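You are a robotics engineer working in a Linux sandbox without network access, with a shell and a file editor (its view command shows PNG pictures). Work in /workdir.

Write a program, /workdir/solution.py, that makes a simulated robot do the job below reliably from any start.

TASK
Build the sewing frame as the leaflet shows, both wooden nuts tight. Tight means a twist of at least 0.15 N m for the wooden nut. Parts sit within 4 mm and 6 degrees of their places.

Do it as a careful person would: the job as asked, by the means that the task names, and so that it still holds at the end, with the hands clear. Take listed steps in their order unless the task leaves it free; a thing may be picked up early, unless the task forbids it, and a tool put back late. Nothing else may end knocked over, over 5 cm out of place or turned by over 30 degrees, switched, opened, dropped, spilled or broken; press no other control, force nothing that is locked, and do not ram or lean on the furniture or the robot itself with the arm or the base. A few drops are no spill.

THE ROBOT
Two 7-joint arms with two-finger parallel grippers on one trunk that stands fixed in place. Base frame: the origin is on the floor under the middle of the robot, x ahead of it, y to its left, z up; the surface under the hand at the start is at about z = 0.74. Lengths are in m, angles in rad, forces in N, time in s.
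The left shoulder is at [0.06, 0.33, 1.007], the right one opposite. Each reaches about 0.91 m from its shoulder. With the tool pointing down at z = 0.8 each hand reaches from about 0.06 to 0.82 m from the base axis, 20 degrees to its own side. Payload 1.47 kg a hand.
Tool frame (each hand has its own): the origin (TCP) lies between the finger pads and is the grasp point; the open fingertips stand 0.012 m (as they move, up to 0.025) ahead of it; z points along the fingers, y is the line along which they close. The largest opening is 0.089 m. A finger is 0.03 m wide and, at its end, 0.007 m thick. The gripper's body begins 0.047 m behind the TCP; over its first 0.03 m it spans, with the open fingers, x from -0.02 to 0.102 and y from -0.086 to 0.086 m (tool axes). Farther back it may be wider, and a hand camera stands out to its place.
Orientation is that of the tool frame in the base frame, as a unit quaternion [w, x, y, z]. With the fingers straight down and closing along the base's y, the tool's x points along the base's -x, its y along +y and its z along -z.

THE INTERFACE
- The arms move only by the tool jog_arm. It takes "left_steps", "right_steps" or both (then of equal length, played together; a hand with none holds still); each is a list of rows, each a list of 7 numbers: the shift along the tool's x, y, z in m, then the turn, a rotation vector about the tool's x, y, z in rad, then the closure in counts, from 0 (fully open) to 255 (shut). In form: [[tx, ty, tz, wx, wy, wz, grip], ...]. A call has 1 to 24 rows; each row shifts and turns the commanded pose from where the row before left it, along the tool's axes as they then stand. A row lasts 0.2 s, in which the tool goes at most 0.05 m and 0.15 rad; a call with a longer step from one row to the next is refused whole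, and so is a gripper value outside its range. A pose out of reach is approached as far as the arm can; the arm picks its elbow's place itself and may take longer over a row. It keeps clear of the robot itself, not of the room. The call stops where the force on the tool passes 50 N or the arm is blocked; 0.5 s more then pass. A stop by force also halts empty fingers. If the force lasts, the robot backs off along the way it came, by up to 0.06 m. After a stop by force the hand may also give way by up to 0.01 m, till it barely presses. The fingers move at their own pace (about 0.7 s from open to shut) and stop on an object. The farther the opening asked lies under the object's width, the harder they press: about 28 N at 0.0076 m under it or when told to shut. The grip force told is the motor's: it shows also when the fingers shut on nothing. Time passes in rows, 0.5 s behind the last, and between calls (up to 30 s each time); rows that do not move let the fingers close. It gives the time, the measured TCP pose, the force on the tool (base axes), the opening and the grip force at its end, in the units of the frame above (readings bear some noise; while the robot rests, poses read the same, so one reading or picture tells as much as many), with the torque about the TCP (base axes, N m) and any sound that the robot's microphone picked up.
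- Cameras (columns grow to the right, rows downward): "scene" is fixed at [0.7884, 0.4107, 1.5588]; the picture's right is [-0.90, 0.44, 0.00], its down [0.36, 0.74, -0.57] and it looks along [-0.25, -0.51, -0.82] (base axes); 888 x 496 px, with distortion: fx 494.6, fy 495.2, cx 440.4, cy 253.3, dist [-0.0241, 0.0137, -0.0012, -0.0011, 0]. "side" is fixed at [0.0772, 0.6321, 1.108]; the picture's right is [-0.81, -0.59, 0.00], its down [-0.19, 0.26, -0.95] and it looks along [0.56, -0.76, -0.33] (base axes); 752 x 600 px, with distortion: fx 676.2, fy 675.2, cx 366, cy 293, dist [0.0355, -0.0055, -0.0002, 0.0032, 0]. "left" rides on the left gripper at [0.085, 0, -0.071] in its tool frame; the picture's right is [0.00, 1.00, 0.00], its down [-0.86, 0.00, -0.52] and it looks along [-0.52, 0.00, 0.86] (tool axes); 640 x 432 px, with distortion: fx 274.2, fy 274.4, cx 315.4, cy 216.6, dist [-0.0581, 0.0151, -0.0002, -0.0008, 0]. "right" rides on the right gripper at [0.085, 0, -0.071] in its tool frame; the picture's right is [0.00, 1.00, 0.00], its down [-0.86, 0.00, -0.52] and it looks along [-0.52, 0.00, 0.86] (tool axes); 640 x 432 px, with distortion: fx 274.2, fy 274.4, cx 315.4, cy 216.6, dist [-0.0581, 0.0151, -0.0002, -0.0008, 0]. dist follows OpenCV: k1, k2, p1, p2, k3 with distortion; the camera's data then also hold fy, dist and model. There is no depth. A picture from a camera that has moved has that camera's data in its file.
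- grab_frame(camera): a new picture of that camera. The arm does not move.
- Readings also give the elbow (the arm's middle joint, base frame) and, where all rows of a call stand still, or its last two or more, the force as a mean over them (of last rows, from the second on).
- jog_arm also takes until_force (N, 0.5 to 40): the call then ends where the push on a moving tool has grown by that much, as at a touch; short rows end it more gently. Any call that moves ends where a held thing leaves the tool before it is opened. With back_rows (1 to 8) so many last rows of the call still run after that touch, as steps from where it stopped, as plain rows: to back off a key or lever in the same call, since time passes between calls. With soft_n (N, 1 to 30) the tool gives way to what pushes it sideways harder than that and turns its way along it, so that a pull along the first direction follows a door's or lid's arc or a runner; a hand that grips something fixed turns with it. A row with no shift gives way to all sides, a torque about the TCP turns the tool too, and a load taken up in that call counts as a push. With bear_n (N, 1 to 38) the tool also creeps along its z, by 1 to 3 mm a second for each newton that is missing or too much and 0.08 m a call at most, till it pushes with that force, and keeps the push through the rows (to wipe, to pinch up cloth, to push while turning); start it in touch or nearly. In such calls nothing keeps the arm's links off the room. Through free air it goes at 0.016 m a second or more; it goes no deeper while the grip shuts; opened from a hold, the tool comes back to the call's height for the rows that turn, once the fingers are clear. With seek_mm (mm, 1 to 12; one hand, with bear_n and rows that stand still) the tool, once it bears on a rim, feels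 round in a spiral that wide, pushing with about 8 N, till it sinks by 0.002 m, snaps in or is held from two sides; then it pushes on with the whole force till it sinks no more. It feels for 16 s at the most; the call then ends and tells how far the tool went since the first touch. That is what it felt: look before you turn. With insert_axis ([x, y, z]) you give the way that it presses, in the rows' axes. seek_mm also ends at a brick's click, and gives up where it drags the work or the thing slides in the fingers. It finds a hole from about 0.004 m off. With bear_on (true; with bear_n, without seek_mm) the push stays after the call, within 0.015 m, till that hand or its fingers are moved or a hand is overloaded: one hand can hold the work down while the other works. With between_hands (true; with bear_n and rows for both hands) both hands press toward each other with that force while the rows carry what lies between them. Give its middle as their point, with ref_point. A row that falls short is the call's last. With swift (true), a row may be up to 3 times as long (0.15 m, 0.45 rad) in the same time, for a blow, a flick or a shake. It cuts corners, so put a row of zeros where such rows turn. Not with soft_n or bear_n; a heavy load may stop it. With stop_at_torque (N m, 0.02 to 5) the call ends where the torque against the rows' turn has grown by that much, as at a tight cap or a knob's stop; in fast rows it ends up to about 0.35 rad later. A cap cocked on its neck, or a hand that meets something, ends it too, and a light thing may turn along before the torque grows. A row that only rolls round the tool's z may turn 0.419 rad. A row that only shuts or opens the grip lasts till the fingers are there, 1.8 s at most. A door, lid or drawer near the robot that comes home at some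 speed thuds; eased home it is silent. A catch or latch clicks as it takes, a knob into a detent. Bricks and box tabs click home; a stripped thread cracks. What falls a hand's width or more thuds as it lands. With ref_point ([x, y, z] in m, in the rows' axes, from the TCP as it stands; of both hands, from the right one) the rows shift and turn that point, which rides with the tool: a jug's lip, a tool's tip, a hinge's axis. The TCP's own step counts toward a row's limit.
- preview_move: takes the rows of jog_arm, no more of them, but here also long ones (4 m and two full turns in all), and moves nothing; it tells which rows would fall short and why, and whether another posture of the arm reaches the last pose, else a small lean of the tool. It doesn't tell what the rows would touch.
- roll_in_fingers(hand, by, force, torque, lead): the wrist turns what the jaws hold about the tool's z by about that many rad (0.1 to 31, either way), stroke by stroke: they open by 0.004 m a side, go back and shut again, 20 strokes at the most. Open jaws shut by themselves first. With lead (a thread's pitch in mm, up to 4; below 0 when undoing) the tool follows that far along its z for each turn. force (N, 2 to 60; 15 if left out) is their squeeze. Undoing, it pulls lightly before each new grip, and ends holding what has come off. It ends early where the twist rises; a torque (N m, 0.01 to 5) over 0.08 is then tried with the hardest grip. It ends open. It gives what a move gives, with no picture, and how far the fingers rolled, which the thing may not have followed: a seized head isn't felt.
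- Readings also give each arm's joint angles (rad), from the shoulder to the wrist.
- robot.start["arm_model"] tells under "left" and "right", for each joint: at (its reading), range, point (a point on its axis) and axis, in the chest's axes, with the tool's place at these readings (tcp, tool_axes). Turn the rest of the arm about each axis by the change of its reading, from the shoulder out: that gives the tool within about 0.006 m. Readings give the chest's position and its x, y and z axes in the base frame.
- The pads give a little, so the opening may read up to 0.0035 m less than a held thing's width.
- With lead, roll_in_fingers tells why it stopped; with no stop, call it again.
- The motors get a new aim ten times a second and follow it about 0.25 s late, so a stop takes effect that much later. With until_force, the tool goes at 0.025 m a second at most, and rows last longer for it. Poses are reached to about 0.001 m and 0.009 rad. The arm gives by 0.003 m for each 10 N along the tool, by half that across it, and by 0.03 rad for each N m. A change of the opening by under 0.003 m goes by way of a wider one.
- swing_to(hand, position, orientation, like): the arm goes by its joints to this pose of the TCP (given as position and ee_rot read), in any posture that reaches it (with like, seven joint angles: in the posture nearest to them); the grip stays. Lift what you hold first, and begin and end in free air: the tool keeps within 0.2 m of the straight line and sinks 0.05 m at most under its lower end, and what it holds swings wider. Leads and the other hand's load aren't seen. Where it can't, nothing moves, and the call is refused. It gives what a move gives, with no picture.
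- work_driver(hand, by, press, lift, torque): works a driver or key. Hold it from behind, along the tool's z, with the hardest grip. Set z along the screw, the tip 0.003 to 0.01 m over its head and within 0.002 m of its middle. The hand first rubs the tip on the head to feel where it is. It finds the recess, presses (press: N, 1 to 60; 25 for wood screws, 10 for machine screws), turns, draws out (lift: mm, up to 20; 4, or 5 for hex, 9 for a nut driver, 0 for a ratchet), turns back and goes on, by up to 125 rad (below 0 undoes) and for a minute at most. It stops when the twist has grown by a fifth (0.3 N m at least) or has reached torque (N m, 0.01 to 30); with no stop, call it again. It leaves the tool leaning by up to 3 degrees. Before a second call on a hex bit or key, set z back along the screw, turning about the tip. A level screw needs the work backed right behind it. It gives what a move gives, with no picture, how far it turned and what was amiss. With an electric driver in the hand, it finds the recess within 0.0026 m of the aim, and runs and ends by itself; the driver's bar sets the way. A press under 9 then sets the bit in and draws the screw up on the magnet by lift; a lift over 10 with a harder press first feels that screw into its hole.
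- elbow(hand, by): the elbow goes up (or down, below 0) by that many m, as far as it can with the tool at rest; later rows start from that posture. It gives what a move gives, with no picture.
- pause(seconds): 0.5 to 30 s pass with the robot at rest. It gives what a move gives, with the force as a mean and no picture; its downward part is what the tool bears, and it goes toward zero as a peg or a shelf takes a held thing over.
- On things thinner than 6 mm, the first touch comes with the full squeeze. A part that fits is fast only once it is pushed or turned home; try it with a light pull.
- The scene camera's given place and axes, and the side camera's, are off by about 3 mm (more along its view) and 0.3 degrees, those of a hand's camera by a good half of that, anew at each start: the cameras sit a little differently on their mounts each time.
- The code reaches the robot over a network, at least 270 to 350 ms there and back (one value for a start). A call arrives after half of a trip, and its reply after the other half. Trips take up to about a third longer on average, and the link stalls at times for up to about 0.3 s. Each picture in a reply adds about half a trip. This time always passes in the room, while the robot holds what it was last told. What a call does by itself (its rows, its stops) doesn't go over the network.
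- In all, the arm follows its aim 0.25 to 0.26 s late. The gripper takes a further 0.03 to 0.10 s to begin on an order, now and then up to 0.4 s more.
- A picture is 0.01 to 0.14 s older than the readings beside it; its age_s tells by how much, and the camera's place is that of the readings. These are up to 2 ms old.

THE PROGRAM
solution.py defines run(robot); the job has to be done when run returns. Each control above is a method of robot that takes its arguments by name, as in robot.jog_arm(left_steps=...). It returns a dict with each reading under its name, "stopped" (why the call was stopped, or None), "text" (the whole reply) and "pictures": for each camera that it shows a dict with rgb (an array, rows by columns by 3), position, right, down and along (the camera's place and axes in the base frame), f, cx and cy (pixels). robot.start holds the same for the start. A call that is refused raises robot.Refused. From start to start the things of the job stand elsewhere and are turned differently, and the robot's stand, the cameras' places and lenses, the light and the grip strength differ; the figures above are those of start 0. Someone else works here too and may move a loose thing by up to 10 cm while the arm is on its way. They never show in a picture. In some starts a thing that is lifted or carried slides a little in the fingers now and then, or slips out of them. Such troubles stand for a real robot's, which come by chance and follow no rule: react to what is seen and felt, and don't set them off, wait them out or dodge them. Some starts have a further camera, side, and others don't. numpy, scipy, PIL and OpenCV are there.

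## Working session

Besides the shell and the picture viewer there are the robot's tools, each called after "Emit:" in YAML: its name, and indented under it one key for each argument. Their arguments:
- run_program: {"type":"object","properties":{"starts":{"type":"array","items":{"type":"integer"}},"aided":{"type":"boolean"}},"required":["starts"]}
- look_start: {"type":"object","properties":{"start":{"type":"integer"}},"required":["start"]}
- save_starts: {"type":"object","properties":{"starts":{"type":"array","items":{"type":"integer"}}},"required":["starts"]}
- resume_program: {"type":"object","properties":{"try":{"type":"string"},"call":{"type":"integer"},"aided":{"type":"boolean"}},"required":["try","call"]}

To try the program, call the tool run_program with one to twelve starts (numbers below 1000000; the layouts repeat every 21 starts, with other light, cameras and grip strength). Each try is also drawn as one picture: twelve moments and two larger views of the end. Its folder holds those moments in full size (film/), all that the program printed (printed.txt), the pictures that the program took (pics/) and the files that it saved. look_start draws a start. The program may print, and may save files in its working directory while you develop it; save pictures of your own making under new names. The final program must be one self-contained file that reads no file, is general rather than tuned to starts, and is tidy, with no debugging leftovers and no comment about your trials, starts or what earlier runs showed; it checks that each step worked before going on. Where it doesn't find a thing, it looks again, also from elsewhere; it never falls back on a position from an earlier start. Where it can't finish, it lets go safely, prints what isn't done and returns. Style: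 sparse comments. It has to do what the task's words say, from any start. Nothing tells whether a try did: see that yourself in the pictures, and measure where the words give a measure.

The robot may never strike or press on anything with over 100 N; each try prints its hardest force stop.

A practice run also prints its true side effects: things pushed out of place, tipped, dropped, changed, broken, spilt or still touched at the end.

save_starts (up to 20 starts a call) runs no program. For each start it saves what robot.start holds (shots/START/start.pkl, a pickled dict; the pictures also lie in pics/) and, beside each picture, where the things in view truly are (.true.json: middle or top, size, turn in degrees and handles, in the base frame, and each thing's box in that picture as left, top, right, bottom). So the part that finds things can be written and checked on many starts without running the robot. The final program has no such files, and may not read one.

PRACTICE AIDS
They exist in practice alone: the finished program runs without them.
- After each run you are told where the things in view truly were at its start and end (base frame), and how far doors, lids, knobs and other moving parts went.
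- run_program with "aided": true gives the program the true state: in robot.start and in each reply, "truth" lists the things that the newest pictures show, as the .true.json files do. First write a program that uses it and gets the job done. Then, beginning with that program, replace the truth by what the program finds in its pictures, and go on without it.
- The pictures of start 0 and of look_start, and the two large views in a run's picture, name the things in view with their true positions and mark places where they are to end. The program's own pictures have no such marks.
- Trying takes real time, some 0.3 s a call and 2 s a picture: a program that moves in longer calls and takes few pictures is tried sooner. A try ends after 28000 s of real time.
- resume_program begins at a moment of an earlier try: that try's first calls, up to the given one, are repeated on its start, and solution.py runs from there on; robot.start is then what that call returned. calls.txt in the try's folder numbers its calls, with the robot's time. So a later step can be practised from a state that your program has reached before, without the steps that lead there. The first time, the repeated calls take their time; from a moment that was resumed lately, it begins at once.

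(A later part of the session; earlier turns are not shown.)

```bash
cd /workdir; ls; wc -l src/*.py; cat mk.sh mkd.sh lg.sh
```

```text
dev.py
e23.py
e25.py
e26.py
ed.py
exp.py
exp1.py
exp2.py
exp3.py
exp4.py
forces.py
geo.py
lg.sh
lib0.py
mk.sh
mkd.sh
mv.py
pics
rs.py
runs
shots
solution.py
src
src_018
src_019
src_021
src_022
src_023
start0
t1.py
t10.py
t11.py
t12.py
t13.py
t14.py
t15.py
t16.py
t17.py
t18.py
t19.py
t2.py
t20.py
t21.py
t3.py
t4.py
t5.py
t6.py
t7.py
t8.py
t9.py
tr.py
v
x_drop.py
x_ins.py
   217 src/a_geom.py
   231 src/b_fit.py
   181 src/c_find.py
   186 src/d_arm.py
   139 src/e_grip.py
   193 src/f_hand.py
   351 src/g_job.py
   460 src/h_build.py
    98 src/z_dev.py
  2056 total
#!/bin/bash
# mk.sh: development build; mk.sh final: the clean file
cd /workdir
if [ "$1" = final ]; then cat src/[a-y]_*.py > solution.py; else cat src/[a-z]_*.py > solution.py; fi
python -c "import ast;ast.parse(open('solution.py').read())"
#!/bin/bash
# mkd.sh COUNT AT starts... : dev build with forced drops on these (saved) starts; none = all
cd /workdir; ./mk.sh; c=$1; at=$2; shift 2
python - "$c" "$at" "$@" >> solution.py <<'P'
import sys,pickle
keys=[tuple(pickle.load(open(f'shots/{s}/start.pkl','rb'))['left_position']) for s in sys.argv[3:]]
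print(f'\nDROP_COUNT={sys.argv[1]}; DROP_AT={sys.argv[2]}; DROP_KEYS={keys}')
print(open('x_drop.py').read())
P
#!/bin/bash
# compact log: drop plain travel rows
grep -v "^    mount\|^    =" runs/$1*/log.txt | grep -v "^  #[0-9]* t[0-9]* jog_ . n[0-9]*  \[[^|]*q7 [-0-9.]* *$" | grep -v "^  #[0-9]* t[0-9]* swin [^|]*q7 [-0-9.]* *$" | sed "s/true-belief/e/; s/q3 [-0-9.]* q7 [-0-9.]*//; s/the force on the tool changed by as much as was asked.*/touch/; s/{'until_force'://; s/jog_ //; s/stopped in row//; s/(left hand)//; s/(right hand)//; s/ M\[[^]]*\]//; s/stops so far: [0-9]* *|*//" | grep -v "^> let_go  $\|^< let_go  $\|^> inspect\|^> leave\|^< leave\|^> insert" | cut -c1-${2:-200}
```

```bash
cd /workdir; cp -r src src_025; cat src/a_geom.py src/b_fit.py
```

```text
"""Builds the sewing frame: gate strip, keys, uprights, crossbar, nuts, cord pegs.

The parts are found with the hand cameras by fitting their models to picture edges.
Grips and paths are searched in a collision model of the arms and the table.
"""
import functools
import itertools
from collections import namedtuple

import cv2
import numpy as np
from scipy import linalg, ndimage, optimize
from scipy.spatial.transform import Rotation

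MM = 0.001
TABLE = 0.74
STANDING = 0.7
HANDS = ("left", "right")
CHANCE = np.random.default_rng(0)
X, Y, Z = np.eye(3)


# ---------------------------------------------------------------- poses

def unit(v):
    return v / (np.linalg.norm(v, axis=-1, keepdims=True) + 1e-12)


def rotation(vector):
    return Rotation.from_rotvec(vector).as_matrix()


def rotvec(matrix):
    return Rotation.from_matrix(matrix).as_rotvec()


def pose(position=(0, 0, 0), axes=None):
    T = np.eye(4)
    T[:3, 3] = position
    if axes is not None:
        T[:3, :3] = axes
    return T


def level(x, y, z, yaw=0.0):
    return pose((x, y, z), rotation(Z * yaw))


def inverse(T):
    return pose(-T[:3, :3].T @ T[:3, 3], T[:3, :3].T)


def carry(T, points):
    return points @ T[:3, :3].T + T[:3, 3]


def shifted(T, shift):
    return pose(T[:3, 3] + shift, T[:3, :3])


def backed(T, distance=0.06):
    return shifted(T, -distance * T[:3, 2])


def twisted(T, twist, pivot):
    turn = rotation(twist[3:])
    return pose(pivot + turn @ (T[:3, 3] - pivot) + twist[:3], turn @ T[:3, :3])


def yaw_of(T):
    return np.arctan2(T[1, 0], T[0, 0])


def lean_of(T):
    return np.arccos(np.clip(T[2, 2], -1, 1))


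def wrap(angle, period=2 * np.pi):
    return (angle + period / 2) % period - period / 2


def tool_axes(yaw, lean=0.0, roll=0.0):
    """Fingers down, the camera toward yaw; lean swings the fingertips that way."""
    return rotation(Z * yaw) @ rotation(-Y * lean) @ rotation(X * roll) @ np.diag([1.0, -1, -1])


# ---------------------------------------------------------------- part models (mm)

FACETS = 20


def ring(radius, z, x=0.0, y=0.0, sides=FACETS):
    a = 2 * np.pi * np.arange(sides) / sides
    return np.c_[x + radius * np.cos(a), y + radius * np.sin(a), np.full(sides, z)] * MM


def oblong(length, width, z, x=0.0, y=0.0):
    signs = np.array([[1, 1], [-1, 1], [-1, -1], [1, -1]]) / 2
    return np.c_[signs * [length, width] + [x, y], np.full(4, z)] * MM


def box(length, width, low, high, x=0.0, y=0.0):
    return oblong(length, width, low, x, y), oblong(length, width, high, x, y)


def lathe(*profile):
    return [(ring(*a), ring(*b)) for a, b in zip(profile, profile[1:]) if a[1] != b[1]]


class Shape:
    """Convex solids, each between two rings of corners, and the rims of holes in the top."""

    def __init__(self, solids, holes=(), spacing=2.0):
        self.solids = solids
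        self.holes = holes
        self.corners = np.vstack([np.vstack(s) for s in solids])
        self.middle = (self.corners.min(0) + self.corners.max(0)) / 2
        self.size = np.ptp(self.corners, axis=0)
        self.planes = np.zeros((len(solids), FACETS + 2, 4))
        edges = []
        for k, (low, high) in enumerate(solids):
            sides = unit(np.cross(np.roll(low, -1, 0) - low, high - low))
            normals = np.vstack([sides, -Z, Z])
            offsets = np.einsum("ij,ij->i", normals, np.vstack([low, low[0], high[0]]))
            self.planes[k] = np.resize(np.c_[normals, offsets], (FACETS + 2, 4))
            for i, side in enumerate(sides):
                edges += [(low[i - 1], low[i], sides[i - 1], -Z, 0), (high[i - 1], high[i], sides[i - 1], Z, 1),
                          (low[i], high[i], sides[i - 1], side, int(len(low) < FACETS))]
        edges += [(rim[i - 1], rim[i], Z, Z, 2) for rim in holes for i in range(len(rim))]
        rows = []
        for a, b, one, other, crease in edges:
            n = max(1, round(np.linalg.norm(b - a) / (spacing * MM)))
            rows += [np.r_[a + (b - a) * (i + 0.5) / n, unit(b - a), one, other, crease] for i in range(n)]
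        self.edges = np.array(rows)


SOCKETS = [(-115, -22), (115, -22)]
KEY_SLOTS = [(-55, -10), (0, -10), (55, -10)]
GATE_SLOT = (0, -45)
PEG_HOLES = [(-55, 0), (0, 0), (55, 0)]
STUD_HOLES = [(-115, 0), (115, 0)]

SHAPES = {
    "bed": Shape([box(280, 130, 0, 30)],
                 [oblong(161.5, 15.5, 30, *GATE_SLOT)] + [oblong(19.5, 19.5, 30, *p) for p in SOCKETS]
                 + [oblong(27.5, 6.5, 30, *p) for p in KEY_SLOTS], 5),
    "crossbar": Shape([box(274, 30, 0, 16)],
                      [ring(6.7, 16, *p, 12) for p in STUD_HOLES] + [ring(4.5, 16, *p, 12) for p in PEG_HOLES], 4),
    "peg block": Shape([box(52, 270, 0, 34)], [ring(5.2, 34, 0, y, 10) for y in (22, 66, 110)], 5),
    "upright block": Shape([box(60, 140, 0, 30)], [oblong(20, 20, 30, 0, y) for y in (-40, 40)], 5),
    "book": Shape([box(52, 74, 0, 18)], spacing=4),
    "leaflet": Shape([(oblong(420, 2, 0, 0, -95), oblong(420, 2, 265, 0, 95))], spacing=8),
    "strip": Shape([box(160, 14, 0, 22)], spacing=3),
    "key": Shape([box(26, 5, 18, 38), box(8, 5, 0, 18, -9), box(8, 5, 0, 18, 9)], spacing=1),
    "nut": Shape([(ring(20, 0, sides=8), ring(20, 14, sides=8))], [ring(6.3, 14)], 1.5),
    "peg": Shape(lathe((2.6, 0), (4, 3), (4, 26), (8, 26), (8, 42), (5, 46)), spacing=1.5),
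    "tenon": Shape([box(17.3, 17.3, 1, 22)] + lathe((13.7, 22), (13.7, 30)), spacing=1),
    "stud": Shape(lathe((5.3, -10), (5.3, 15), (4.6, 18)), spacing=1),
    "upright": Shape([box(17.5, 17.5, 0, 22)] + lathe((13.8, 22), (13.8, 30), (10.8, 35), (10.8, 130), (14.8, 136),
                                                      (14.8, 142), (5.3, 142), (5.3, 173), (4.6, 176))),
}


class Part:
    def __init__(self, kind, T, shape=None):
        self.kind = kind
        self.T = T
        self.shape = shape or SHAPES[kind]
        self.seat = None
        self.merit = 0.0
        self.studied = False

    @property
    def middle(self):
        return carry(self.T, self.shape.middle)

    @property
    def lying(self):
        return self.T[2, 2] < STANDING

    def flipped(self):
        return Part(self.kind, twisted(self.T, np.r_[0, 0, 0, np.pi * self.T[:3, 0]], self.middle))

    def planes(self):
        normals = self.shape.planes[..., :3] @ self.T[:3, :3].T
        return normals, self.shape.planes[..., 3] + normals @ self.T[:3, 3]

    def distance(self, points):
        """Distance of points from the surface (a lower bound near corners), below 0 inside."""
        normals, offsets = self.planes()
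        return (points @ normals.reshape(-1, 3).T - offsets.ravel()).reshape(
            *points.shape[:-1], *offsets.shape).max(-1).min(-1)

    def hides(self, eye, points, grow):
        normals, offsets = self.planes()
        room = offsets + grow - normals @ eye
        pace = ((points - eye) @ normals.reshape(-1, 3).T).reshape(-1, *offsets.shape)
        t = room / np.where(np.abs(pace) < 1e-12, 1e-12, pace)
        enter = np.where(pace < 0, t, 0).max(-1)
        leave = np.where(pace >= 0, t, 1).min(-1)
        return (enter < np.minimum(leave, 1)).any(-1)


def fingertip(gap):
    """How far the fingertips stand ahead of the TCP."""
    return np.sqrt(0.055 ** 2 - (gap / 2 - 0.009) ** 2) - 0.030


def finger_shape(gap):
    tip, half = fingertip(gap) / MM, gap / 2 / MM
    solids = [box(50, 110, -100, -44)]
    for s in (-1, 1):
        solids += [box(31, 6, tip - 38, tip, 0, s * (half + 3)),
                   (oblong(20, 16, tip - 38, 0, s * (half + 8)), oblong(18, 13, tip - 10, 0, s * (half + 6.5))),
                   (oblong(30, 40 + half / 2, tip - 72, 0, s * (20 + half * 0.75)),
                    oblong(30, 20, tip - 38, 0, s * (half + 11)))]
    return Shape(solids, spacing=100)


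# ---------------------------------------------------------------- pictures and edge fitting

# Against the table's grey: ranges of log(R/G), log(G/B), redness beyond yellowness, and log brightness.
BEECH = (0.09, 0.32), (0.2, 0.9), (-0.05, 0.14), (-0.6, 9)
RED = (0.28, 9), (0.1, 9), (0.22, 9), (-1.4, 9)
IVORY = (0.0, 0.13), (0.11, 0.32), (-0.06, 0.04), (-0.2, 9)
COLOURS = {"bed": BEECH, "crossbar": BEECH, "peg block": BEECH, "upright block": BEECH, "strip": RED, "nut": RED,
           "peg": IVORY, "book": IVORY,
           "upright": ((0.28, 0.65), (0.35, 1.6), (-0.1, 0.24), (-1.8, -0.25)),
           "key": ((0.08, 0.5), (0.4, 9), (-9, -0.06), (-1.5, 9))}


class View:
    """A picture with its camera. Hand cameras share a mount correction that calibrate() learns."""

    def __init__(self, picture, mount, fingers=None):
        self.rgb = picture["rgb"].astype(np.float32)
        axes = Rotation.from_matrix(np.c_[picture["right"], picture["down"], picture["along"]]).as_matrix()
        self.given = pose(picture["position"], axes)
        self.focal = np.array([picture["f"], picture.get("fy", picture["f"])])
        self.centre = np.array([picture["cx"], picture["cy"]])
        self.lens = np.asarray(picture.get("dist", np.zeros(5)), float)
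        self.mount = mount
        self.fingers = fingers
        r, g, b = cv2.split(cv2.GaussianBlur(self.rgb, (0, 0), 0.7))
        self.features = cv2.merge([0.3 * r + 0.5 * g + 0.2 * b, 1.3 * (r - b), 1.3 * (r - 2 * g + b)])
        self.tones = np.log(cv2.merge([(r + 8) / (g + 8), (g + 8) / (b + 8), g + 8]))
        self.tones -= self.table_tone().astype(np.float32)

    def table_tone(self):
        x, y = np.mgrid[0.2:0.9:0.005, -0.4:0.4:0.005]
        pixels = self.project(np.stack([x, y, np.full_like(x, TABLE)], -1))
        tones = self.sample(self.tones, pixels)[self.inside(pixels)]
        tones = tones[(tones[:, 0] < 0.23) & (tones[:, 1] < 0.22) & (tones[:, 2] > 4.1)]
        if len(tones) < 40:
            return np.array([0.08, 0.07, 4.9])
        grey = np.percentile(tones, 40, axis=0)
        for width in (0.06, 0.04):
            away = np.linalg.norm(tones[:, :2] - grey[:2], axis=1)
            grey = np.median(tones[away <= max(width, away.min())], axis=0)
        return grey

    def match(self, kind, points):
        """How well the picture's colour at the points fits a kind of part, from 0 to 1."""
        red, yellow, light = np.moveaxis(self.sample(self.tones, self.project(points)), -1, 0)
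        fits = 1.0
        for value, soft, (low, high) in zip((red, yellow, red - 0.35 * yellow, light), (0.05, 0.06, 0.06, 0.3),
                                            COLOURS[kind]):
            fits = fits * np.clip(1 + np.minimum(value - low, high - value) / soft, 0, 1)
        return fits

    @property
    def T(self):
        return self.given @ self.mount

    @property
    def eye(self):
        return self.T[:3, 3]

    def project(self, points):
        T = self.T
        local = (points - T[:3, 3]) @ T[:3, :3]
        flat = np.clip(local[..., :2] / np.maximum(local[..., 2:], 1e-3), -2.5, 2.5)
        x, y = flat[..., 0], flat[..., 1]
        k1, k2, p1, p2, k3 = self.lens
        rr = x * x + y * y
        gain = 1 + rr * (k1 + rr * (k2 + rr * k3))
        bent = np.stack([x * gain + 2 * p1 * x * y + p2 * (rr + 2 * x * x),
                         y * gain + p1 * (rr + 2 * y * y) + 2 * p2 * x * y], -1)
        return np.where(local[..., 2:] > 0.01, bent * self.focal + self.centre, -1e3)

    def inside(self, pixels, border=3):
        size = np.array(self.rgb.shape[1::-1])
        return ((pixels > border) & (pixels < size - 1 - border)).all(-1)

    def sample(self, image, pixels):
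        flat = pixels.reshape(-1, pixels.shape[-2], 2).astype(np.float32)
        values = cv2.remap(image, flat, None, cv2.INTER_LINEAR, borderMode=cv2.BORDER_REPLICATE)
        return values.reshape(pixels.shape[:-1] + image.shape[2:])

    def sees(self, points, covers, grow=1.5 * MM):
        seen = self.inside(self.project(points))
        for cover in [*covers, *([self.fingers] if self.fingers else [])]:
            if seen.any() and self.near_rays(cover, points[seen]):
                seen[seen] = ~cover.hides(self.eye, points[seen], grow)
        return seen

    def near_rays(self, part, points):
        rays, to = points - self.eye, part.middle - self.eye
        t = np.clip(rays @ to / (rays * rays).sum(1), 0, 1)
        return np.linalg.norm(rays * t[:, None] - to, axis=1).min() < np.linalg.norm(part.shape.size) / 2 + 3 * MM


class Edges:
    """The edges of a part that a view should show, and the picture's contrast across them."""
    STEP = 0.5

    def __init__(self, view, part, covers, reach):
        self.view, self.part = view, part
        table, R = part.shape.edges, part.T[:3, :3]
        points = carry(part.T, table[:, :3])
        sight = unit(view.eye - points)
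        one, other = (((table[:, k:k + 3] @ R.T) * sight).sum(1) for k in (6, 9))
        outline = (one > 0) != (other > 0)
        sliver = (table[:, 11] < -0.9) & (one < 0.15) & (other < 0)
        keep = (outline & ~sliver) | ((table[:, 12] > 0) & (other > 0.1) & (one > np.where(table[:, 11] > 0.9, 0, 0.1)))
        keep[keep] = ~part.hides(view.eye, points[keep], -0.15 * MM)
        keep[keep] = view.sees(points[keep], [c for c in covers if c is not part])
        self.outline, self.rim = outline[keep], table[keep, 12] == 2
        points, along = points[keep], table[keep, 3:6] @ R.T
        self.pixels = view.project(points)
        tangent = view.project(points + along * MM) - self.pixels
        spacing = np.linalg.norm(tangent, axis=1)
        tangent = unit(tangent)
        self.normal = tangent[:, ::-1] * [1, -1]
        self.weight = np.where(self.outline, 1.0, np.where(self.rim, 0.7, 0.4)) * np.minimum(spacing, 1)
        self.offsets = np.arange(-reach, reach + 0.1, self.STEP)
        self.points = points
        if not len(points):
            self.contrast = np.zeros((0, len(self.offsets)))
            return
        line = np.arange(-reach - 1, reach + 1.1, self.STEP)
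        grid = self.pixels[:, None] + line[:, None] * self.normal[:, None]
        left, centre, right = (view.sample(view.features, grid + k * tangent[:, None]) for k in (-1.2, 0, 1.2))
        profile = (left + centre + right) / 3
        across = np.linalg.norm(profile[:, 4:] - profile[:, :-4], axis=-1)
        astray = np.linalg.norm(left - right, axis=-1)[:, 2:-2] / 1.2
        scale = np.maximum(profile[..., 0].max(1, keepdims=True), 60)
        self.contrast = np.maximum(across - 0.5 * astray, 0) / scale

    def slopes(self, moves, pivot):
        """Pixels across each edge for a unit of each twist."""
        flows = moves[:, None, :3] + np.cross(moves[:, None, 3:], self.points - pivot)
        return (((self.view.project(self.points + 1e-4 * flows) - self.pixels) * self.normal).sum(-1) / 1e-4).T

    def nearest(self, sigma):
        """Offset to the likeliest picture edge, and how much it is worth."""
        c = self.contrast
        peak = np.zeros_like(c, bool)
        peak[:, 1:-1] = (c[:, 1:-1] >= c[:, :-2]) & (c[:, 1:-1] > c[:, 2:])
        merit = peak * c * np.exp(-0.5 * (self.offsets / sigma) ** 2)
        rows, best = np.arange(len(c)), np.clip(merit.argmax(1), 1, len(self.offsets) - 2)
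        a, b, d = (c[rows, best + k] for k in (-1, 0, 1))
        offset = self.offsets[best] + self.STEP * np.clip(0.5 * (a - d) / (a - 2 * b + d - 1e-9), -1, 1)
        return offset, peak[rows, best] * b * b / (b * b + 0.04 ** 2)


def moves(shifts=(), turns=()):
    """Twists that a fit may use: (direction, likely error) pairs of shifts and of turns."""
    return np.array([np.r_[d * s, 0, 0, 0] for d, s in shifts] + [np.r_[0, 0, 0, d * s] for d, s in turns])


def on_table(shift, turn=0.0):
    return moves([(X, shift), (Y, shift)], [(Z, turn)] if turn else [])


def askew(part, lift):
    x, y = part.T[:3, :2].T
    return np.vstack([moves([(Z, lift)], [(y, 0.1), (x, 0.06)]), on_table(1.5 * MM, 0.01)])


def snap(part, views, covers, freedom, pivot):
    """Tries all poses within the first three twists and takes the one with most edge contrast."""
    freedom = freedom[:3]
    probes = [Edges(v, part, covers, 1) for v in views]
    reaches = [np.abs(e.slopes(freedom, pivot)).max(0, initial=0) for e in probes]
    steps = np.clip(np.ceil(np.max(reaches, 0) / 1.2), 1, 14 if len(freedom) > 2 else 40).astype(int)
    grid = np.array(list(itertools.product(*[np.linspace(-1, 1, 2 * n + 1) for n in steps])), np.float32)
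    score = np.zeros(len(grid))
    for view, reach in zip(views, reaches):
        e = Edges(view, part, covers, int(min(reach.sum() + 2, 70)))
        pick = slice(None, None, 1 + len(e.points) // 250)
        if len(e.points):
            merit = ndimage.maximum_filter1d(e.contrast[pick] / (e.contrast[pick] + 0.1), 3)
            merit = (merit - merit.mean(1, keepdims=True)) * e.weight[pick, None] * pick.step
            at = (e.slopes(freedom, pivot)[pick].astype(np.float32) @ grid.T - e.offsets[0]) / e.STEP
            at = np.clip(np.rint(at).astype(np.int32), 0, merit.shape[1] - 1)
            score += np.take_along_axis(merit, at, 1).sum(0)
    score -= 0.04 * max(score.max(), 1) * (grid ** 2).sum(1)
    part.T = twisted(part.T, grid[score.argmax()] @ freedom, pivot)


def fit(part, views, covers, freedom, pivot=None):
    """Moves a part onto its picture edges. Returns the share of them that was met, in the worst direction."""
    pivot = part.middle if pivot is None else pivot
    snap(part, views, covers, freedom, pivot)
    total, prior = np.zeros(len(freedom)), 4 * np.eye(len(freedom))
    for sigma in (2.5, 1.8, 1.3, 1.0, 1.0):
        A, b, met, due = prior, -prior @ total, prior, prior
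        for view in views:
            e = Edges(view, part, covers, 5)
            offset, worth = e.nearest(1.5 * sigma)
            weight = e.weight * worth / (1 + (offset / (0.7 * sigma)) ** 2) ** 2
            J = e.slopes(freedom, pivot)
            A, b = A + J.T @ (J * weight[:, None]), b + J.T @ (weight * offset)
            telling = J.T * e.weight * (e.outline | e.rim)
            met, due = met + telling * worth * (np.abs(offset) < 1.5) @ J, due + telling @ J
        step = np.linalg.solve(A, b)
        total += step
        part.T = twisted(part.T, step @ freedom, pivot)
    return linalg.eigvalsh(met, due)[0]


def calibrate(parts, views, covers):
    """Fits level parts and the mounts of the cameras that saw them, all at once."""
    mounts = list({id(v.mount): v.mount for v in views}.values())
    errors = np.array([2 * MM, 2 * MM, 4 * MM] + [0.004] * 3)
    freedom = on_table(0.02, 0.1)
    size = 6 * len(mounts) + 3 * len(parts)
    for sigma in (3.0, 2.5, 2.0, 1.5, 1.2, 1.0, 1.0):
        A, b = np.eye(size) * 4, np.zeros(size)
        for m, mount in enumerate(mounts):
            b[6 * m:6 * m + 6] = -4 * np.r_[mount[:3, 3], rotvec(mount[:3, :3])] / errors
        for view, (k, part) in itertools.product(views, enumerate(parts)):
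            e = Edges(view, part, covers, 7)
            offset, worth = e.nearest(1.5 * sigma)
            weight = e.weight * worth / (1 + (offset / (0.7 * sigma)) ** 2) ** 2
            axes = view.T[:3, :3].T
            m = next(i for i, mount in enumerate(mounts) if mount is view.mount)
            J = np.zeros((len(offset), size))
            J[:, 6 * m:6 * m + 6] = -e.slopes(moves(zip(axes, errors[:3]), zip(axes, errors[3:])), view.eye)
            J[:, 6 * len(mounts) + 3 * k:][:, :3] = e.slopes(freedom, part.middle)
            A, b = A + J.T @ (J * weight[:, None]), b + J.T @ (weight * offset)
        step = np.linalg.solve(A, b)
        for m, mount in enumerate(mounts):
            change = step[6 * m:6 * m + 6] * errors
            mount[:] = mount @ pose(change[:3], rotation(change[3:]))
        for k, part in enumerate(parts):
            part.T = twisted(part.T, step[6 * len(mounts) + 3 * k:][:3] @ freedom, part.middle)
```

```bash
cd /workdir; cat src/c_find.py src/d_arm.py
```

```text
# ---------------------------------------------------------------- finding parts

LIKELY, SURE = 0.36, 0.55
ROUND = ("nut", "upright", "peg")
LONG = ("strip", "crossbar")
REVERSIBLE = ("nut", *LONG)
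LYING = {"peg": Y * 1.45, "upright": Y * np.pi / 2, "key": X * np.pi / 2, "strip": X * np.pi / 2,
         "crossbar": X * np.pi / 2}


def resting(kind, lying, floor):
    """The part's pose on a surface, with its middle over the origin."""
    shape = SHAPES[kind]
    R = rotation(LYING[kind] if lying else np.zeros(3))
    return pose(np.r_[-(R @ shape.middle)[:2], floor - (shape.corners @ R[2]).min()], R)


def colour_spots(kind, rest, views, area, count):
    """Poses over an area where the pictures show the part's colour, with other colours around it."""
    part, pitch = Part(kind, rest), 3 * MM
    x, y = np.mgrid[area[0, 0]:area[1, 0]:pitch, area[0, 1]:area[1, 1]:pitch]
    corners = carry(rest, part.shape.corners)
    heights = corners[:, 2].min() + np.ptp(corners[:, 2]) * np.array([0.35, 0.65, 0.87])
    maps = []
    for z in heights:
        points = np.stack([x, y, np.full_like(x, z)], -1)
        seen = [v.inside(v.project(points)) for v in views]
        for view, mask in zip(views, seen):
            if view.fingers:
                coarse = view.fingers.hides(view.eye, points[::4, ::4].reshape(-1, 3), 0).reshape(x[::4, ::4].shape)
                mask &= ~np.kron(coarse, np.ones((4, 4), bool))[:len(x), :x.shape[1]]
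        maps.append(np.float32(sum(v.match(kind, points) * s for v, s in zip(views, seen)) / (sum(seen) + 0.4)))
    radius = np.linalg.norm(corners[:, :2], axis=1).max()
    period = 2 * np.pi if lean_of(rest) > 1 else np.pi * (kind not in ROUND)
    yaws = np.arange(0, period + 1e-9, min(0.4, 0.008 / radius))
    reach = int(radius / pitch) + 4
    u, v = np.mgrid[-reach:reach + 1, -reach:reach + 1] * pitch
    sections = [np.float32(part.distance(np.stack([u, v, np.full_like(u, z)], -1)) < pitch / 3) for z in heights]
    kernels = []
    for inside in sections:
        around = cv2.dilate(inside, np.ones((7, 7))) - cv2.dilate(inside, np.ones((3, 3)))
        kernels.append((inside / max(inside.sum(), 1) - 0.6 * around / max(around.sum(), 1)) / len(heights))
    best, turn = np.full(x.shape, -1.0), np.zeros(x.shape)
    for yaw in yaws:
        warp = cv2.getRotationMatrix2D((reach, reach), np.degrees(yaw), 1)
        score = sum(cv2.filter2D(m, -1, cv2.warpAffine(k, warp, k.shape), borderType=cv2.BORDER_CONSTANT)
                    for m, k in zip(maps, kernels))
        best, turn = np.maximum(best, score), np.where(score > best, yaw, turn)
    peaks = np.argwhere((best == ndimage.maximum_filter(best, 7)) & (best > 0.12))
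    peaks = sorted(map(tuple, peaks), key=lambda at: -best[at])
    return [level(x[at], y[at], 0, turn[at]) @ rest for at in peaks[:count]]


def core_points(part):
    return carry(part.T, np.vstack([0.7 * (a[::max(1, len(a) // 4)] * (1 - t) + b[::max(1, len(a) // 4)] * t)
                                    + 0.3 * (a.mean(0) * (1 - t) + b.mean(0) * t)
                                    for a, b in part.shape.solids for t in (0.3, 0.6, 0.85)]))


def likeness(part, views, covers):
    """How well the views bear the part out (0 to 1), and in about how many views it shows."""
    tally, shown, points = np.zeros((3, 2)), 0.0, core_points(part)
    for view in views:
        e = Edges(view, part, covers, 3)
        offset, worth = e.nearest(1.5)
        hits = np.c_[e.weight * worth * (np.abs(offset) < 1.3), e.weight]
        tally[:2] += hits[e.outline].sum(0), hits[e.rim].sum(0)
        seen = view.sees(points, [c for c in covers if c is not part])
        if seen.any() and part.kind in COLOURS:
            tally[2] += view.match(part.kind, points[seen]).sum(), seen.sum()
        shown += seen.mean()
    outline = tally[0, 0] / max(tally[0, 1], 8)
    holes, colour = (tally[1:, 0] + 1e-6) / (tally[1:, 1] + 1e-6)
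    return outline * (0.6 + 0.4 * holes) * (0.4 + 0.6 * colour), shown


def settle(part, views, covers, shift):
    """Fits a part that rests on something."""
    turn = min(0.45, 2 * shift / part.shape.size.max() + 0.02)
    standing = not part.lying
    fit(part, views, covers, on_table(shift, 0 if standing and part.kind == "peg" else turn))
    if not standing and len(views) > 1:
        across = unit(np.cross(part.T[:3, part.shape.size.argmax()], Z))
        for _ in range(2):
            fit(part, views, covers, moves([(Z, shift), (across, shift)], [(across, 2 * turn)]))
            fit(part, views, covers, on_table(shift / 2, turn / 2))
    elif part.kind == "peg" and len(views) > 1 and any(c.distance(part.middle) < 0.012 for c in covers if c is not part):
        fit(part, views, covers, moves([(X, 0.005), (Y, 0.005), (Z, 0.01)], [(X, 0.06), (Y, 0.06)]))


def colour_volume(part, views, covers):
    """A function that tells how well the views agree on the part's colour at points around it."""
    reach = part.shape.size.max() / 2 + 0.025
    pitch = reach / 32
    corner = part.middle - reach
    points = corner + pitch * np.moveaxis(np.indices((65, 65, 65)), 0, -1)
    seen = [view.inside(view.project(points)) for view in views]
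    volume = (sum(view.match(part.kind, points) * s for view, s in zip(views, seen)) / (sum(seen) + 0.2)) ** 2
    for cover in covers:
        if cover.shape.holes:
            inside = (np.abs(carry(inverse(cover.T), points) - cover.shape.middle) < cover.shape.size / 2).all(-1)
            volume[inside] = 0.3 if part.kind != "crossbar" else -0.3
    volume[points[..., 2] < TABLE] = -1
    volume = ndimage.gaussian_filter(volume, 0.7)
    return lambda at: ndimage.map_coordinates(volume, np.moveaxis((at - corner) / pitch, -1, 0), order=1)


def tumble(part, views, covers, pinch=None):
    """The pose of a part that may lie any way up, fitted into the volume of its colour and then to edges."""
    shape, volume = part.shape, colour_volume(part, views, covers)
    body = (CHANCE.random((600, 3)) - 0.5) * shape.size
    body = body[Part(part.kind, pose(-shape.middle)).distance(body) < 0][:100]
    turns = Rotation.random(4000, random_state=CHANCE).as_matrix()[None]
    middles = part.middle + CHANCE.normal(size=(1, 4000, 3)) * (0.005 + 0.05 * shape.size.max())
    for step in 0.8 ** np.arange(14):
        scores = volume(body @ turns.swapaxes(-1, -2) + middles[..., None, :]).mean(-1)
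        best = (0, np.argsort(-scores[0])[:40]) if step == 1 else (np.arange(40), scores.argmax(1))
        noise = CHANCE.normal(size=(40, 30, 6)) * step * (np.arange(30) > 0)[:, None]
        spin = 0.5 * np.minimum(1, 0.03 / (shape.size.sum() - shape.size))
        turns = turns[best][:, None] @ rotation((noise[..., 3:] * spin).reshape(-1, 3)).reshape(40, 30, 3, 3)
        middles = middles[best][:, None] + noise[..., :3] * 0.006
    trials = []
    for k in np.argsort(-scores[best]):
        trial = Part(part.kind, pose(middles[k, 0], turns[k, 0]) @ pose(-shape.middle))
        if len(trials) < 10 and all((other.distance(core_points(trial)) > 0).mean() > 0.05 for other in trials):
            trials.append(trial)
    trials += [trial.flipped() for trial in trials[:4]]
    for trial in trials:
        for scale in (1, 0.5):
            freedom = moves([(axis, 0.005 * scale) for axis in np.eye(3)], zip(trial.T[:3, :3].T, spin * scale))
            fit(trial, views, covers, freedom)
            fit(trial, views, covers, freedom[::-1])
        merit, shown = likeness(trial, views, covers)
        trial.merit = merit * min(1, shown) * (0.5 + 0.5 * volume(carry(trial.T, body + shape.middle)).mean())
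    if pinch is not None:
        held_at = carry(inverse(part.T), pinch)
        trials = [t for t in trials if t.distance(pinch) < 5 * MM and np.linalg.norm(carry(t.T, held_at) - pinch) < 0.025]
    best = max((t for t in trials if not overlaps(t, covers)), key=lambda trial: trial.merit, default=part)
    return (best.flipped() if part.kind in REVERSIBLE and best.T[2, 2] < 0 else best).T


def overlaps(part, others):
    points = core_points(part)
    return any((other.distance(points) < -MM).mean() > 0.6 or other.distance(part.middle) < -2 * MM for other in others)


def find(kind, count, views, known, area, rests):
    """Up to count further parts of a kind, the likeliest first. rests holds (lying, floor) pairs."""
    found = []
    for lying, floor in rests:
        spots = colour_spots(kind, resting(kind, lying, floor), views, area, 25)
        fresh = (T for T in spots if not overlaps(Part(kind, T), known + [p for p in found if p.merit > SURE]))
        for T in itertools.islice(fresh, 3 * count + 3):
            twins = [Part(kind, T)]
            if kind in ("bed", "peg block") or (lying and kind in ("peg", "upright", "key")):
                twins.append(Part(kind, twisted(T, np.r_[0, 0, 0, Z * np.pi], twins[0].middle)))
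            for twin in twins:
                settle(twin, views, known, 7 * MM + 0.08 * twin.shape.size[2] * (not lying))
                merit, shown = likeness(twin, views, known)
                twin.merit = merit * min(1, 0.55 + 0.25 * shown)
            ranked, found = sorted(found + twins, key=lambda part: -part.merit), []
            for part in ranked:
                if part.merit > LIKELY and not overlaps(part, known + found):
                    found.append(part)
            if len(found) >= count and found[count - 1].merit > SURE:
                return found[:count]
    return found[:count]


def find_leaflet(views, known, bed):
    """The leaflet stands behind the work and faces the robot."""
    candidates = []
    for dx, dy in itertools.product((0.21, 0.26, 0.31), (-0.12, -0.06, 0, 0.06, 0.12)):
        part = Part("leaflet", level(bed.middle[0] + dx, bed.middle[1] + dy, TABLE, -np.pi / 2))
        for shift in (0.035, 0.008):
            fit(part, views, known, on_table(shift, 2 * shift))
        part.merit = likeness(part, views, known)[0]
        candidates.append(part)
    return max(candidates, key=lambda part: part.merit)


# ---------------------------------------------------------------- arms, free room and paths

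def way_poses(ways):
    """A way point is x, y, z, the tool's tilt about x and y, and the yaw toward its camera."""
    ways = np.reshape(ways, (-1, 6))
    T = np.tile(np.eye(4), (len(ways), 1, 1))
    T[:, :3, :3] = rotation(ways[:, 3:] * [1, 1, 0]) @ rotation(ways[:, 3:] * Z) @ np.diag([1.0, -1, -1])
    T[:, :3, 3] = ways[:, :3]
    return T


def hand_balls(gap):
    tip, half = fingertip(gap) / MM, gap / 2 / MM
    balls = [(90, 0, -78, 20), (62, 0, -100, 17), (-47, 0, -97, 27), (0, 0, -120, 47), (0, 0, -175, 48)]
    for s in (-1, 1):
        balls += [(x, s * (half + 3.5), tip - z, 4.1) for x in (-11, 0, 11) for z in (4, 14, 26)]
        balls += [(x, s * (half + 9.7), tip - z, 5) for x in (-5, 5) for z in (14, 22)]
        balls += [(0, s * (half + 7), tip - 42, 16), (0, s * (half + 24), tip - 60, 18), (0, s * 22, -80, 33)]
    return np.array(balls) * MM


def part_balls(part, T):
    size = part.shape.size
    long = size.argmax()
    radius = np.linalg.norm(np.delete(size, long)) / 2
    span = max(size[long] / 2 - radius / 2, 0)
    along = np.linspace(-span, span, 2 + int(1.2 * span / radius))
    centres = carry(T, part.shape.middle + along[:, None] * np.eye(3)[long])
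    return np.c_[centres, np.full(len(along), radius)]


def block_of(part):
    if part.kind == "leaflet":
        return part.T @ pose((0, 0.04, 0.105), rotation(X * 0.945)), np.array([0.22, 0.175, 0.06])
    return part.T @ pose(part.shape.middle), part.shape.size / 2


def block_between(low, high):
    return pose(np.add(low, high) / 2), np.subtract(high, low) / 2


def clearance(centres, radii, blocks):
    """Free room between each set of balls and each block."""
    points = np.ascontiguousarray(centres.reshape(-1, 3).T, np.float32)
    room = np.empty((len(centres), len(blocks)))
    for k, (T, half) in enumerate(blocks):
        back = inverse(T).astype(np.float32)
        out = np.maximum(np.abs(back[:3, :3] @ points + back[:3, 3:]) - half[:, None].astype(np.float32), 0)
        room[:, k] = (np.sqrt((out * out).sum(0)).reshape(len(centres), -1) - radii).min(1)
    return room


class Arm:
    """Kinematics of an arm that keeps its elbow up, and the search for its paths."""
    LINKS = np.array([(1, 3, 0.0, 75), (1, 3, 0.25, 80), (1, 3, 0.5, 75), (1, 3, 1.0, 90), (3, 5, 0.3, 80),
                      (3, 5, 0.55, 70), (3, 5, 0.8, 60), (3, 5, 1.0, 65), (5, 6, 0.7, 60)])

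    def __init__(self, name, start):
        model = start["arm_model"][name]
        chest = pose(start["chest position"], np.array(start["chest axes"]).T)
        self.rest, self.limits = np.array(model["at"]), np.array(model["range"])
        self.pivots = carry(chest, np.array(model["point"]))
        self.axes = unit(np.array(model["axis"]) @ chest[:3, :3].T)
        self.tool = chest @ pose(model["tcp"], np.array(model["tool_axes"]).T)
        self.shoulder = self.pivots[1]
        self.span = np.linalg.norm(self.pivots[[1, 5]] - self.pivots[3], axis=1).sum()

    def chain(self, q):
        R, shift, pivots, axes = np.tile(np.eye(3), (len(q), 1, 1)), 0, [], []
        for i in range(7):
            pivots.append(R @ self.pivots[i] + shift)
            axes.append(R @ self.axes[i])
            R = R @ rotation((q[:, i] - self.rest[i])[:, None] * self.axes[i])
            shift = pivots[-1] - R @ self.pivots[i]
        return R @ self.tool[:3, 3] + shift, R @ self.tool[:3, :3], np.stack(pivots, 1), np.stack(axes, 1)

    def bearing(self, points):
        return np.arctan2(points[..., 1] - self.shoulder[1], points[..., 0] - self.shoulder[0])

    def ways(self, poses):
        z, x = poses[:, :3, 2], poses[:, :3, 0]
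        tilt = unit(np.cross(z, Z)) * np.arccos(np.clip(-z[:, 2:], -1, 1))
        x = Rotation.from_rotvec(-tilt).apply(x)
        bearing = self.bearing(poses[:, :3, 3] - 0.2 * z)
        return np.c_[poses[:, :3, 3], tilt[:, :2], bearing + wrap(np.arctan2(x[:, 1], x[:, 0]) - bearing)]

    def joints(self, poses):
        bearing = self.bearing(poses[:, :3, 3] - 0.2 * poses[:, :3, 2])
        q = np.tile([0, 0.1, 0, 1.6, 0, 1.2, 0], (len(poses), 1))
        q[:, 0], q[:, 6] = bearing * self.axes[0, 2], self.ways(poses)[:, 5] - bearing
        q[:, 6] *= -self.axes[6] @ self.tool[:3, 2]
        miss, busy = np.ones(len(q)), np.arange(len(q))
        for _ in range(14):
            tcp, R, pivots, axes = self.chain(q[busy])
            error = np.c_[poses[busy, :3, 3] - tcp, 0.3 * rotvec(poses[busy, :3, :3] @ R.transpose(0, 2, 1))]
            miss[busy] = np.linalg.norm(error, axis=1)
            J = np.concatenate([np.cross(axes, tcp[:, None] - pivots), 0.3 * axes], 2)
            J[:, 2] = 0
            step = (J @ np.linalg.solve(J.transpose(0, 2, 1) @ J + 1e-4 * np.eye(6), error[..., None]))[..., 0]
            q[busy] += step / np.maximum(1, 2 * np.abs(step).max(1, keepdims=True))
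            busy = busy[miss[busy] > 2 * MM]
            if not len(busy):
                break
        return q, miss

    def link_balls(self, pivots):
        a, b = self.LINKS[:, :2].astype(int).T
        return pivots[:, a] + (pivots[:, b] - pivots[:, a]) * self.LINKS[:, 2:3], self.LINKS[:, 3] * MM

    def blocks(self, q, T, gap):
        """The arm and its hand as obstacles for the other arm."""
        centres, radii = self.link_balls(self.chain(q[None])[2])
        pieces = [block_between((-0.075, -0.06, -0.23), (0.11, 0.06, -0.05)),
                  block_between((-0.02, -gap / 2 - 0.045, -0.07), (0.02, gap / 2 + 0.045, 0.026))]
        return ([block_between(c - 0.85 * r, c + 0.85 * r) for c, r in zip(centres[0], radii)]
                + [(T @ piece, half) for piece, half in pieces])

    def judge(self, poses, balls, blocks):
        """For each pose the joints' strain (100 or more where it can't be held) and the room to each block."""
        q, miss = self.joints(poses)
        pivots = self.chain(q)[2]
        wrist = pivots[:, 5] - self.shoulder
        reach, out = np.linalg.norm(wrist, axis=1), np.linalg.norm(wrist[:, :2], axis=1)
        slack = np.minimum(q - self.limits[:, 0], self.limits[:, 1] - q).min(1)
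        used = np.stack([(reach - self.span + 0.05) / 0.044, (0.24 - reach) / 0.07, (0.16 - out) / 0.09,
                         (0.35 - slack) / 0.27, (np.abs(q[:, 6]) - 1.5) / 1.1, (0.55 - q[:, 5]) / 0.35,
                         (np.abs(q[:, 4]) - 0.9) / 0.6])
        excess = np.maximum(used.max(0) - 1, 0) + np.maximum(miss / (3 * MM) - 1, 0) / 10
        strain = (np.clip(used, 0, 1) ** 2).sum(0) + 100 * (excess > 0) + 100 * excess
        centres, radii = self.link_balls(pivots)
        hand = (poses[:, :3, :3] @ balls[:, :3].T).transpose(0, 2, 1) + poses[:, None, :3, 3]
        return strain, clearance(np.concatenate([hand, centres], 1), np.r_[balls[:, 3], radii], blocks)

    def trace(self, paths, count):
        """Evenly spaced way points along each path of corners."""
        legs = np.diff(paths, axis=1)
        marks = np.cumsum(np.linalg.norm(legs * [1, 1, 1, 0.25, 0.25, 0.12], axis=-1) + 1e-6, 1)
        ways = [[np.interp(np.linspace(0, m[-1], count), np.r_[0, m], column) for column in path.T]
                for path, m in zip(paths, marks)]
        return np.transpose(ways, (0, 2, 1)), marks[:, -1]

    def price(self, paths, count, balls, blocks):
        ways, length = self.trace(paths, count)
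        strain, room = self.judge(way_poses(ways), balls, blocks)
        strain, room = strain.reshape(-1, count), room.min(1).reshape(-1, count)
        gone = np.linspace(0, 1, count) * length[:, None]
        need = np.minimum(np.minimum(room[:, :1] + 0.2 * gone, room[:, -1:] + 0.2 * gone[:, ::-1]) - 1.5 * MM, 0.014)
        strain = np.where(gone < 0.08, np.minimum(strain, np.where(strain[:, :1] >= 100, 1, np.inf)), strain)
        faults = (room < need) * (1 + 30 * (need - room)) + (strain >= 100) * strain / 100
        discomfort = 6 * np.exp(-np.maximum(room, 0) / 0.018) + 0.7 * np.minimum(strain, 2)
        return length * (1 + discomfort.mean(1)) + 10 * faults.any(1) + 20 * faults.mean(1), ways, room

    def path(self, start, goal, balls, blocks):
        """Poses, one for each row, from start to goal; None where no free path is found."""
        a, b = self.ways(np.array([start, goal]))
        top = max(a[2], b[2])
        paths = [[a, a + (b - a) * t + np.r_[0, 0, up * (top - a[2]) + h, 0, 0, 0],
                  b + (a - b) * t + np.r_[0, 0, up * (top - b[2]) + h, 0, 0, 0], b]
                 for t, up, h in [(0.3, 0, 0)] + [(t, 1, h) for t in (0, 0.2) for h in (0, 0.04, 0.09, 0.15, 0.22)]]
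        paths, spread = np.array(paths), np.array([0.08, 0.08, 0.06, 0.25, 0.25, 0.3])
        count = 12 + int(np.linalg.norm(b[:3] - a[:3]) / 0.025) + int(abs(b[5] - a[5]) / 0.2)
        for attempt in range(12):
            prices = self.price(paths, count, balls, blocks)[0]
            best = paths[np.argsort(prices)[:5]]
            price, ways, room = self.price(best[:1], 4 * count, balls, blocks)
            length = self.trace(best[:1], 2)[1][0]
            if price[0] < 10 and (attempt > 2 or price[0] < 1.7 * length + 0.25):
                return self.rows(ways[0], room[0])
            count += 6 * (prices.min() < 10 <= price[0])
            paths = np.repeat(best, 8, 0)
            noise = CHANCE.normal(size=(40, 2, 6)) + CHANCE.normal(size=(40, 1, 6))
            paths[:, 1:3] += noise * spread * CHANCE.choice([0.15, 0.4, 1.0], (40, 1, 1))
            paths[::8] = best
        return None

    @staticmethod
    def rows(ways, room):
        steps = np.diff(ways, axis=0)
        turn = np.linalg.norm(steps[:, 3:5], axis=1) + np.abs(steps[:, 5])
        shift = np.linalg.norm(steps[:, :3], axis=1)
        effort = np.maximum(np.maximum(shift / 0.04, turn / 0.13), (shift + 0.1 * turn) / np.maximum(room[1:], 0.015))
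        marks = np.r_[0, np.cumsum(effort + 1e-6)]
        ends = np.linspace(0, marks[-1], int(marks[-1]) + 2)[1:]
        return way_poses(np.transpose([np.interp(ends, marks, column) for column in ways.T]))
```

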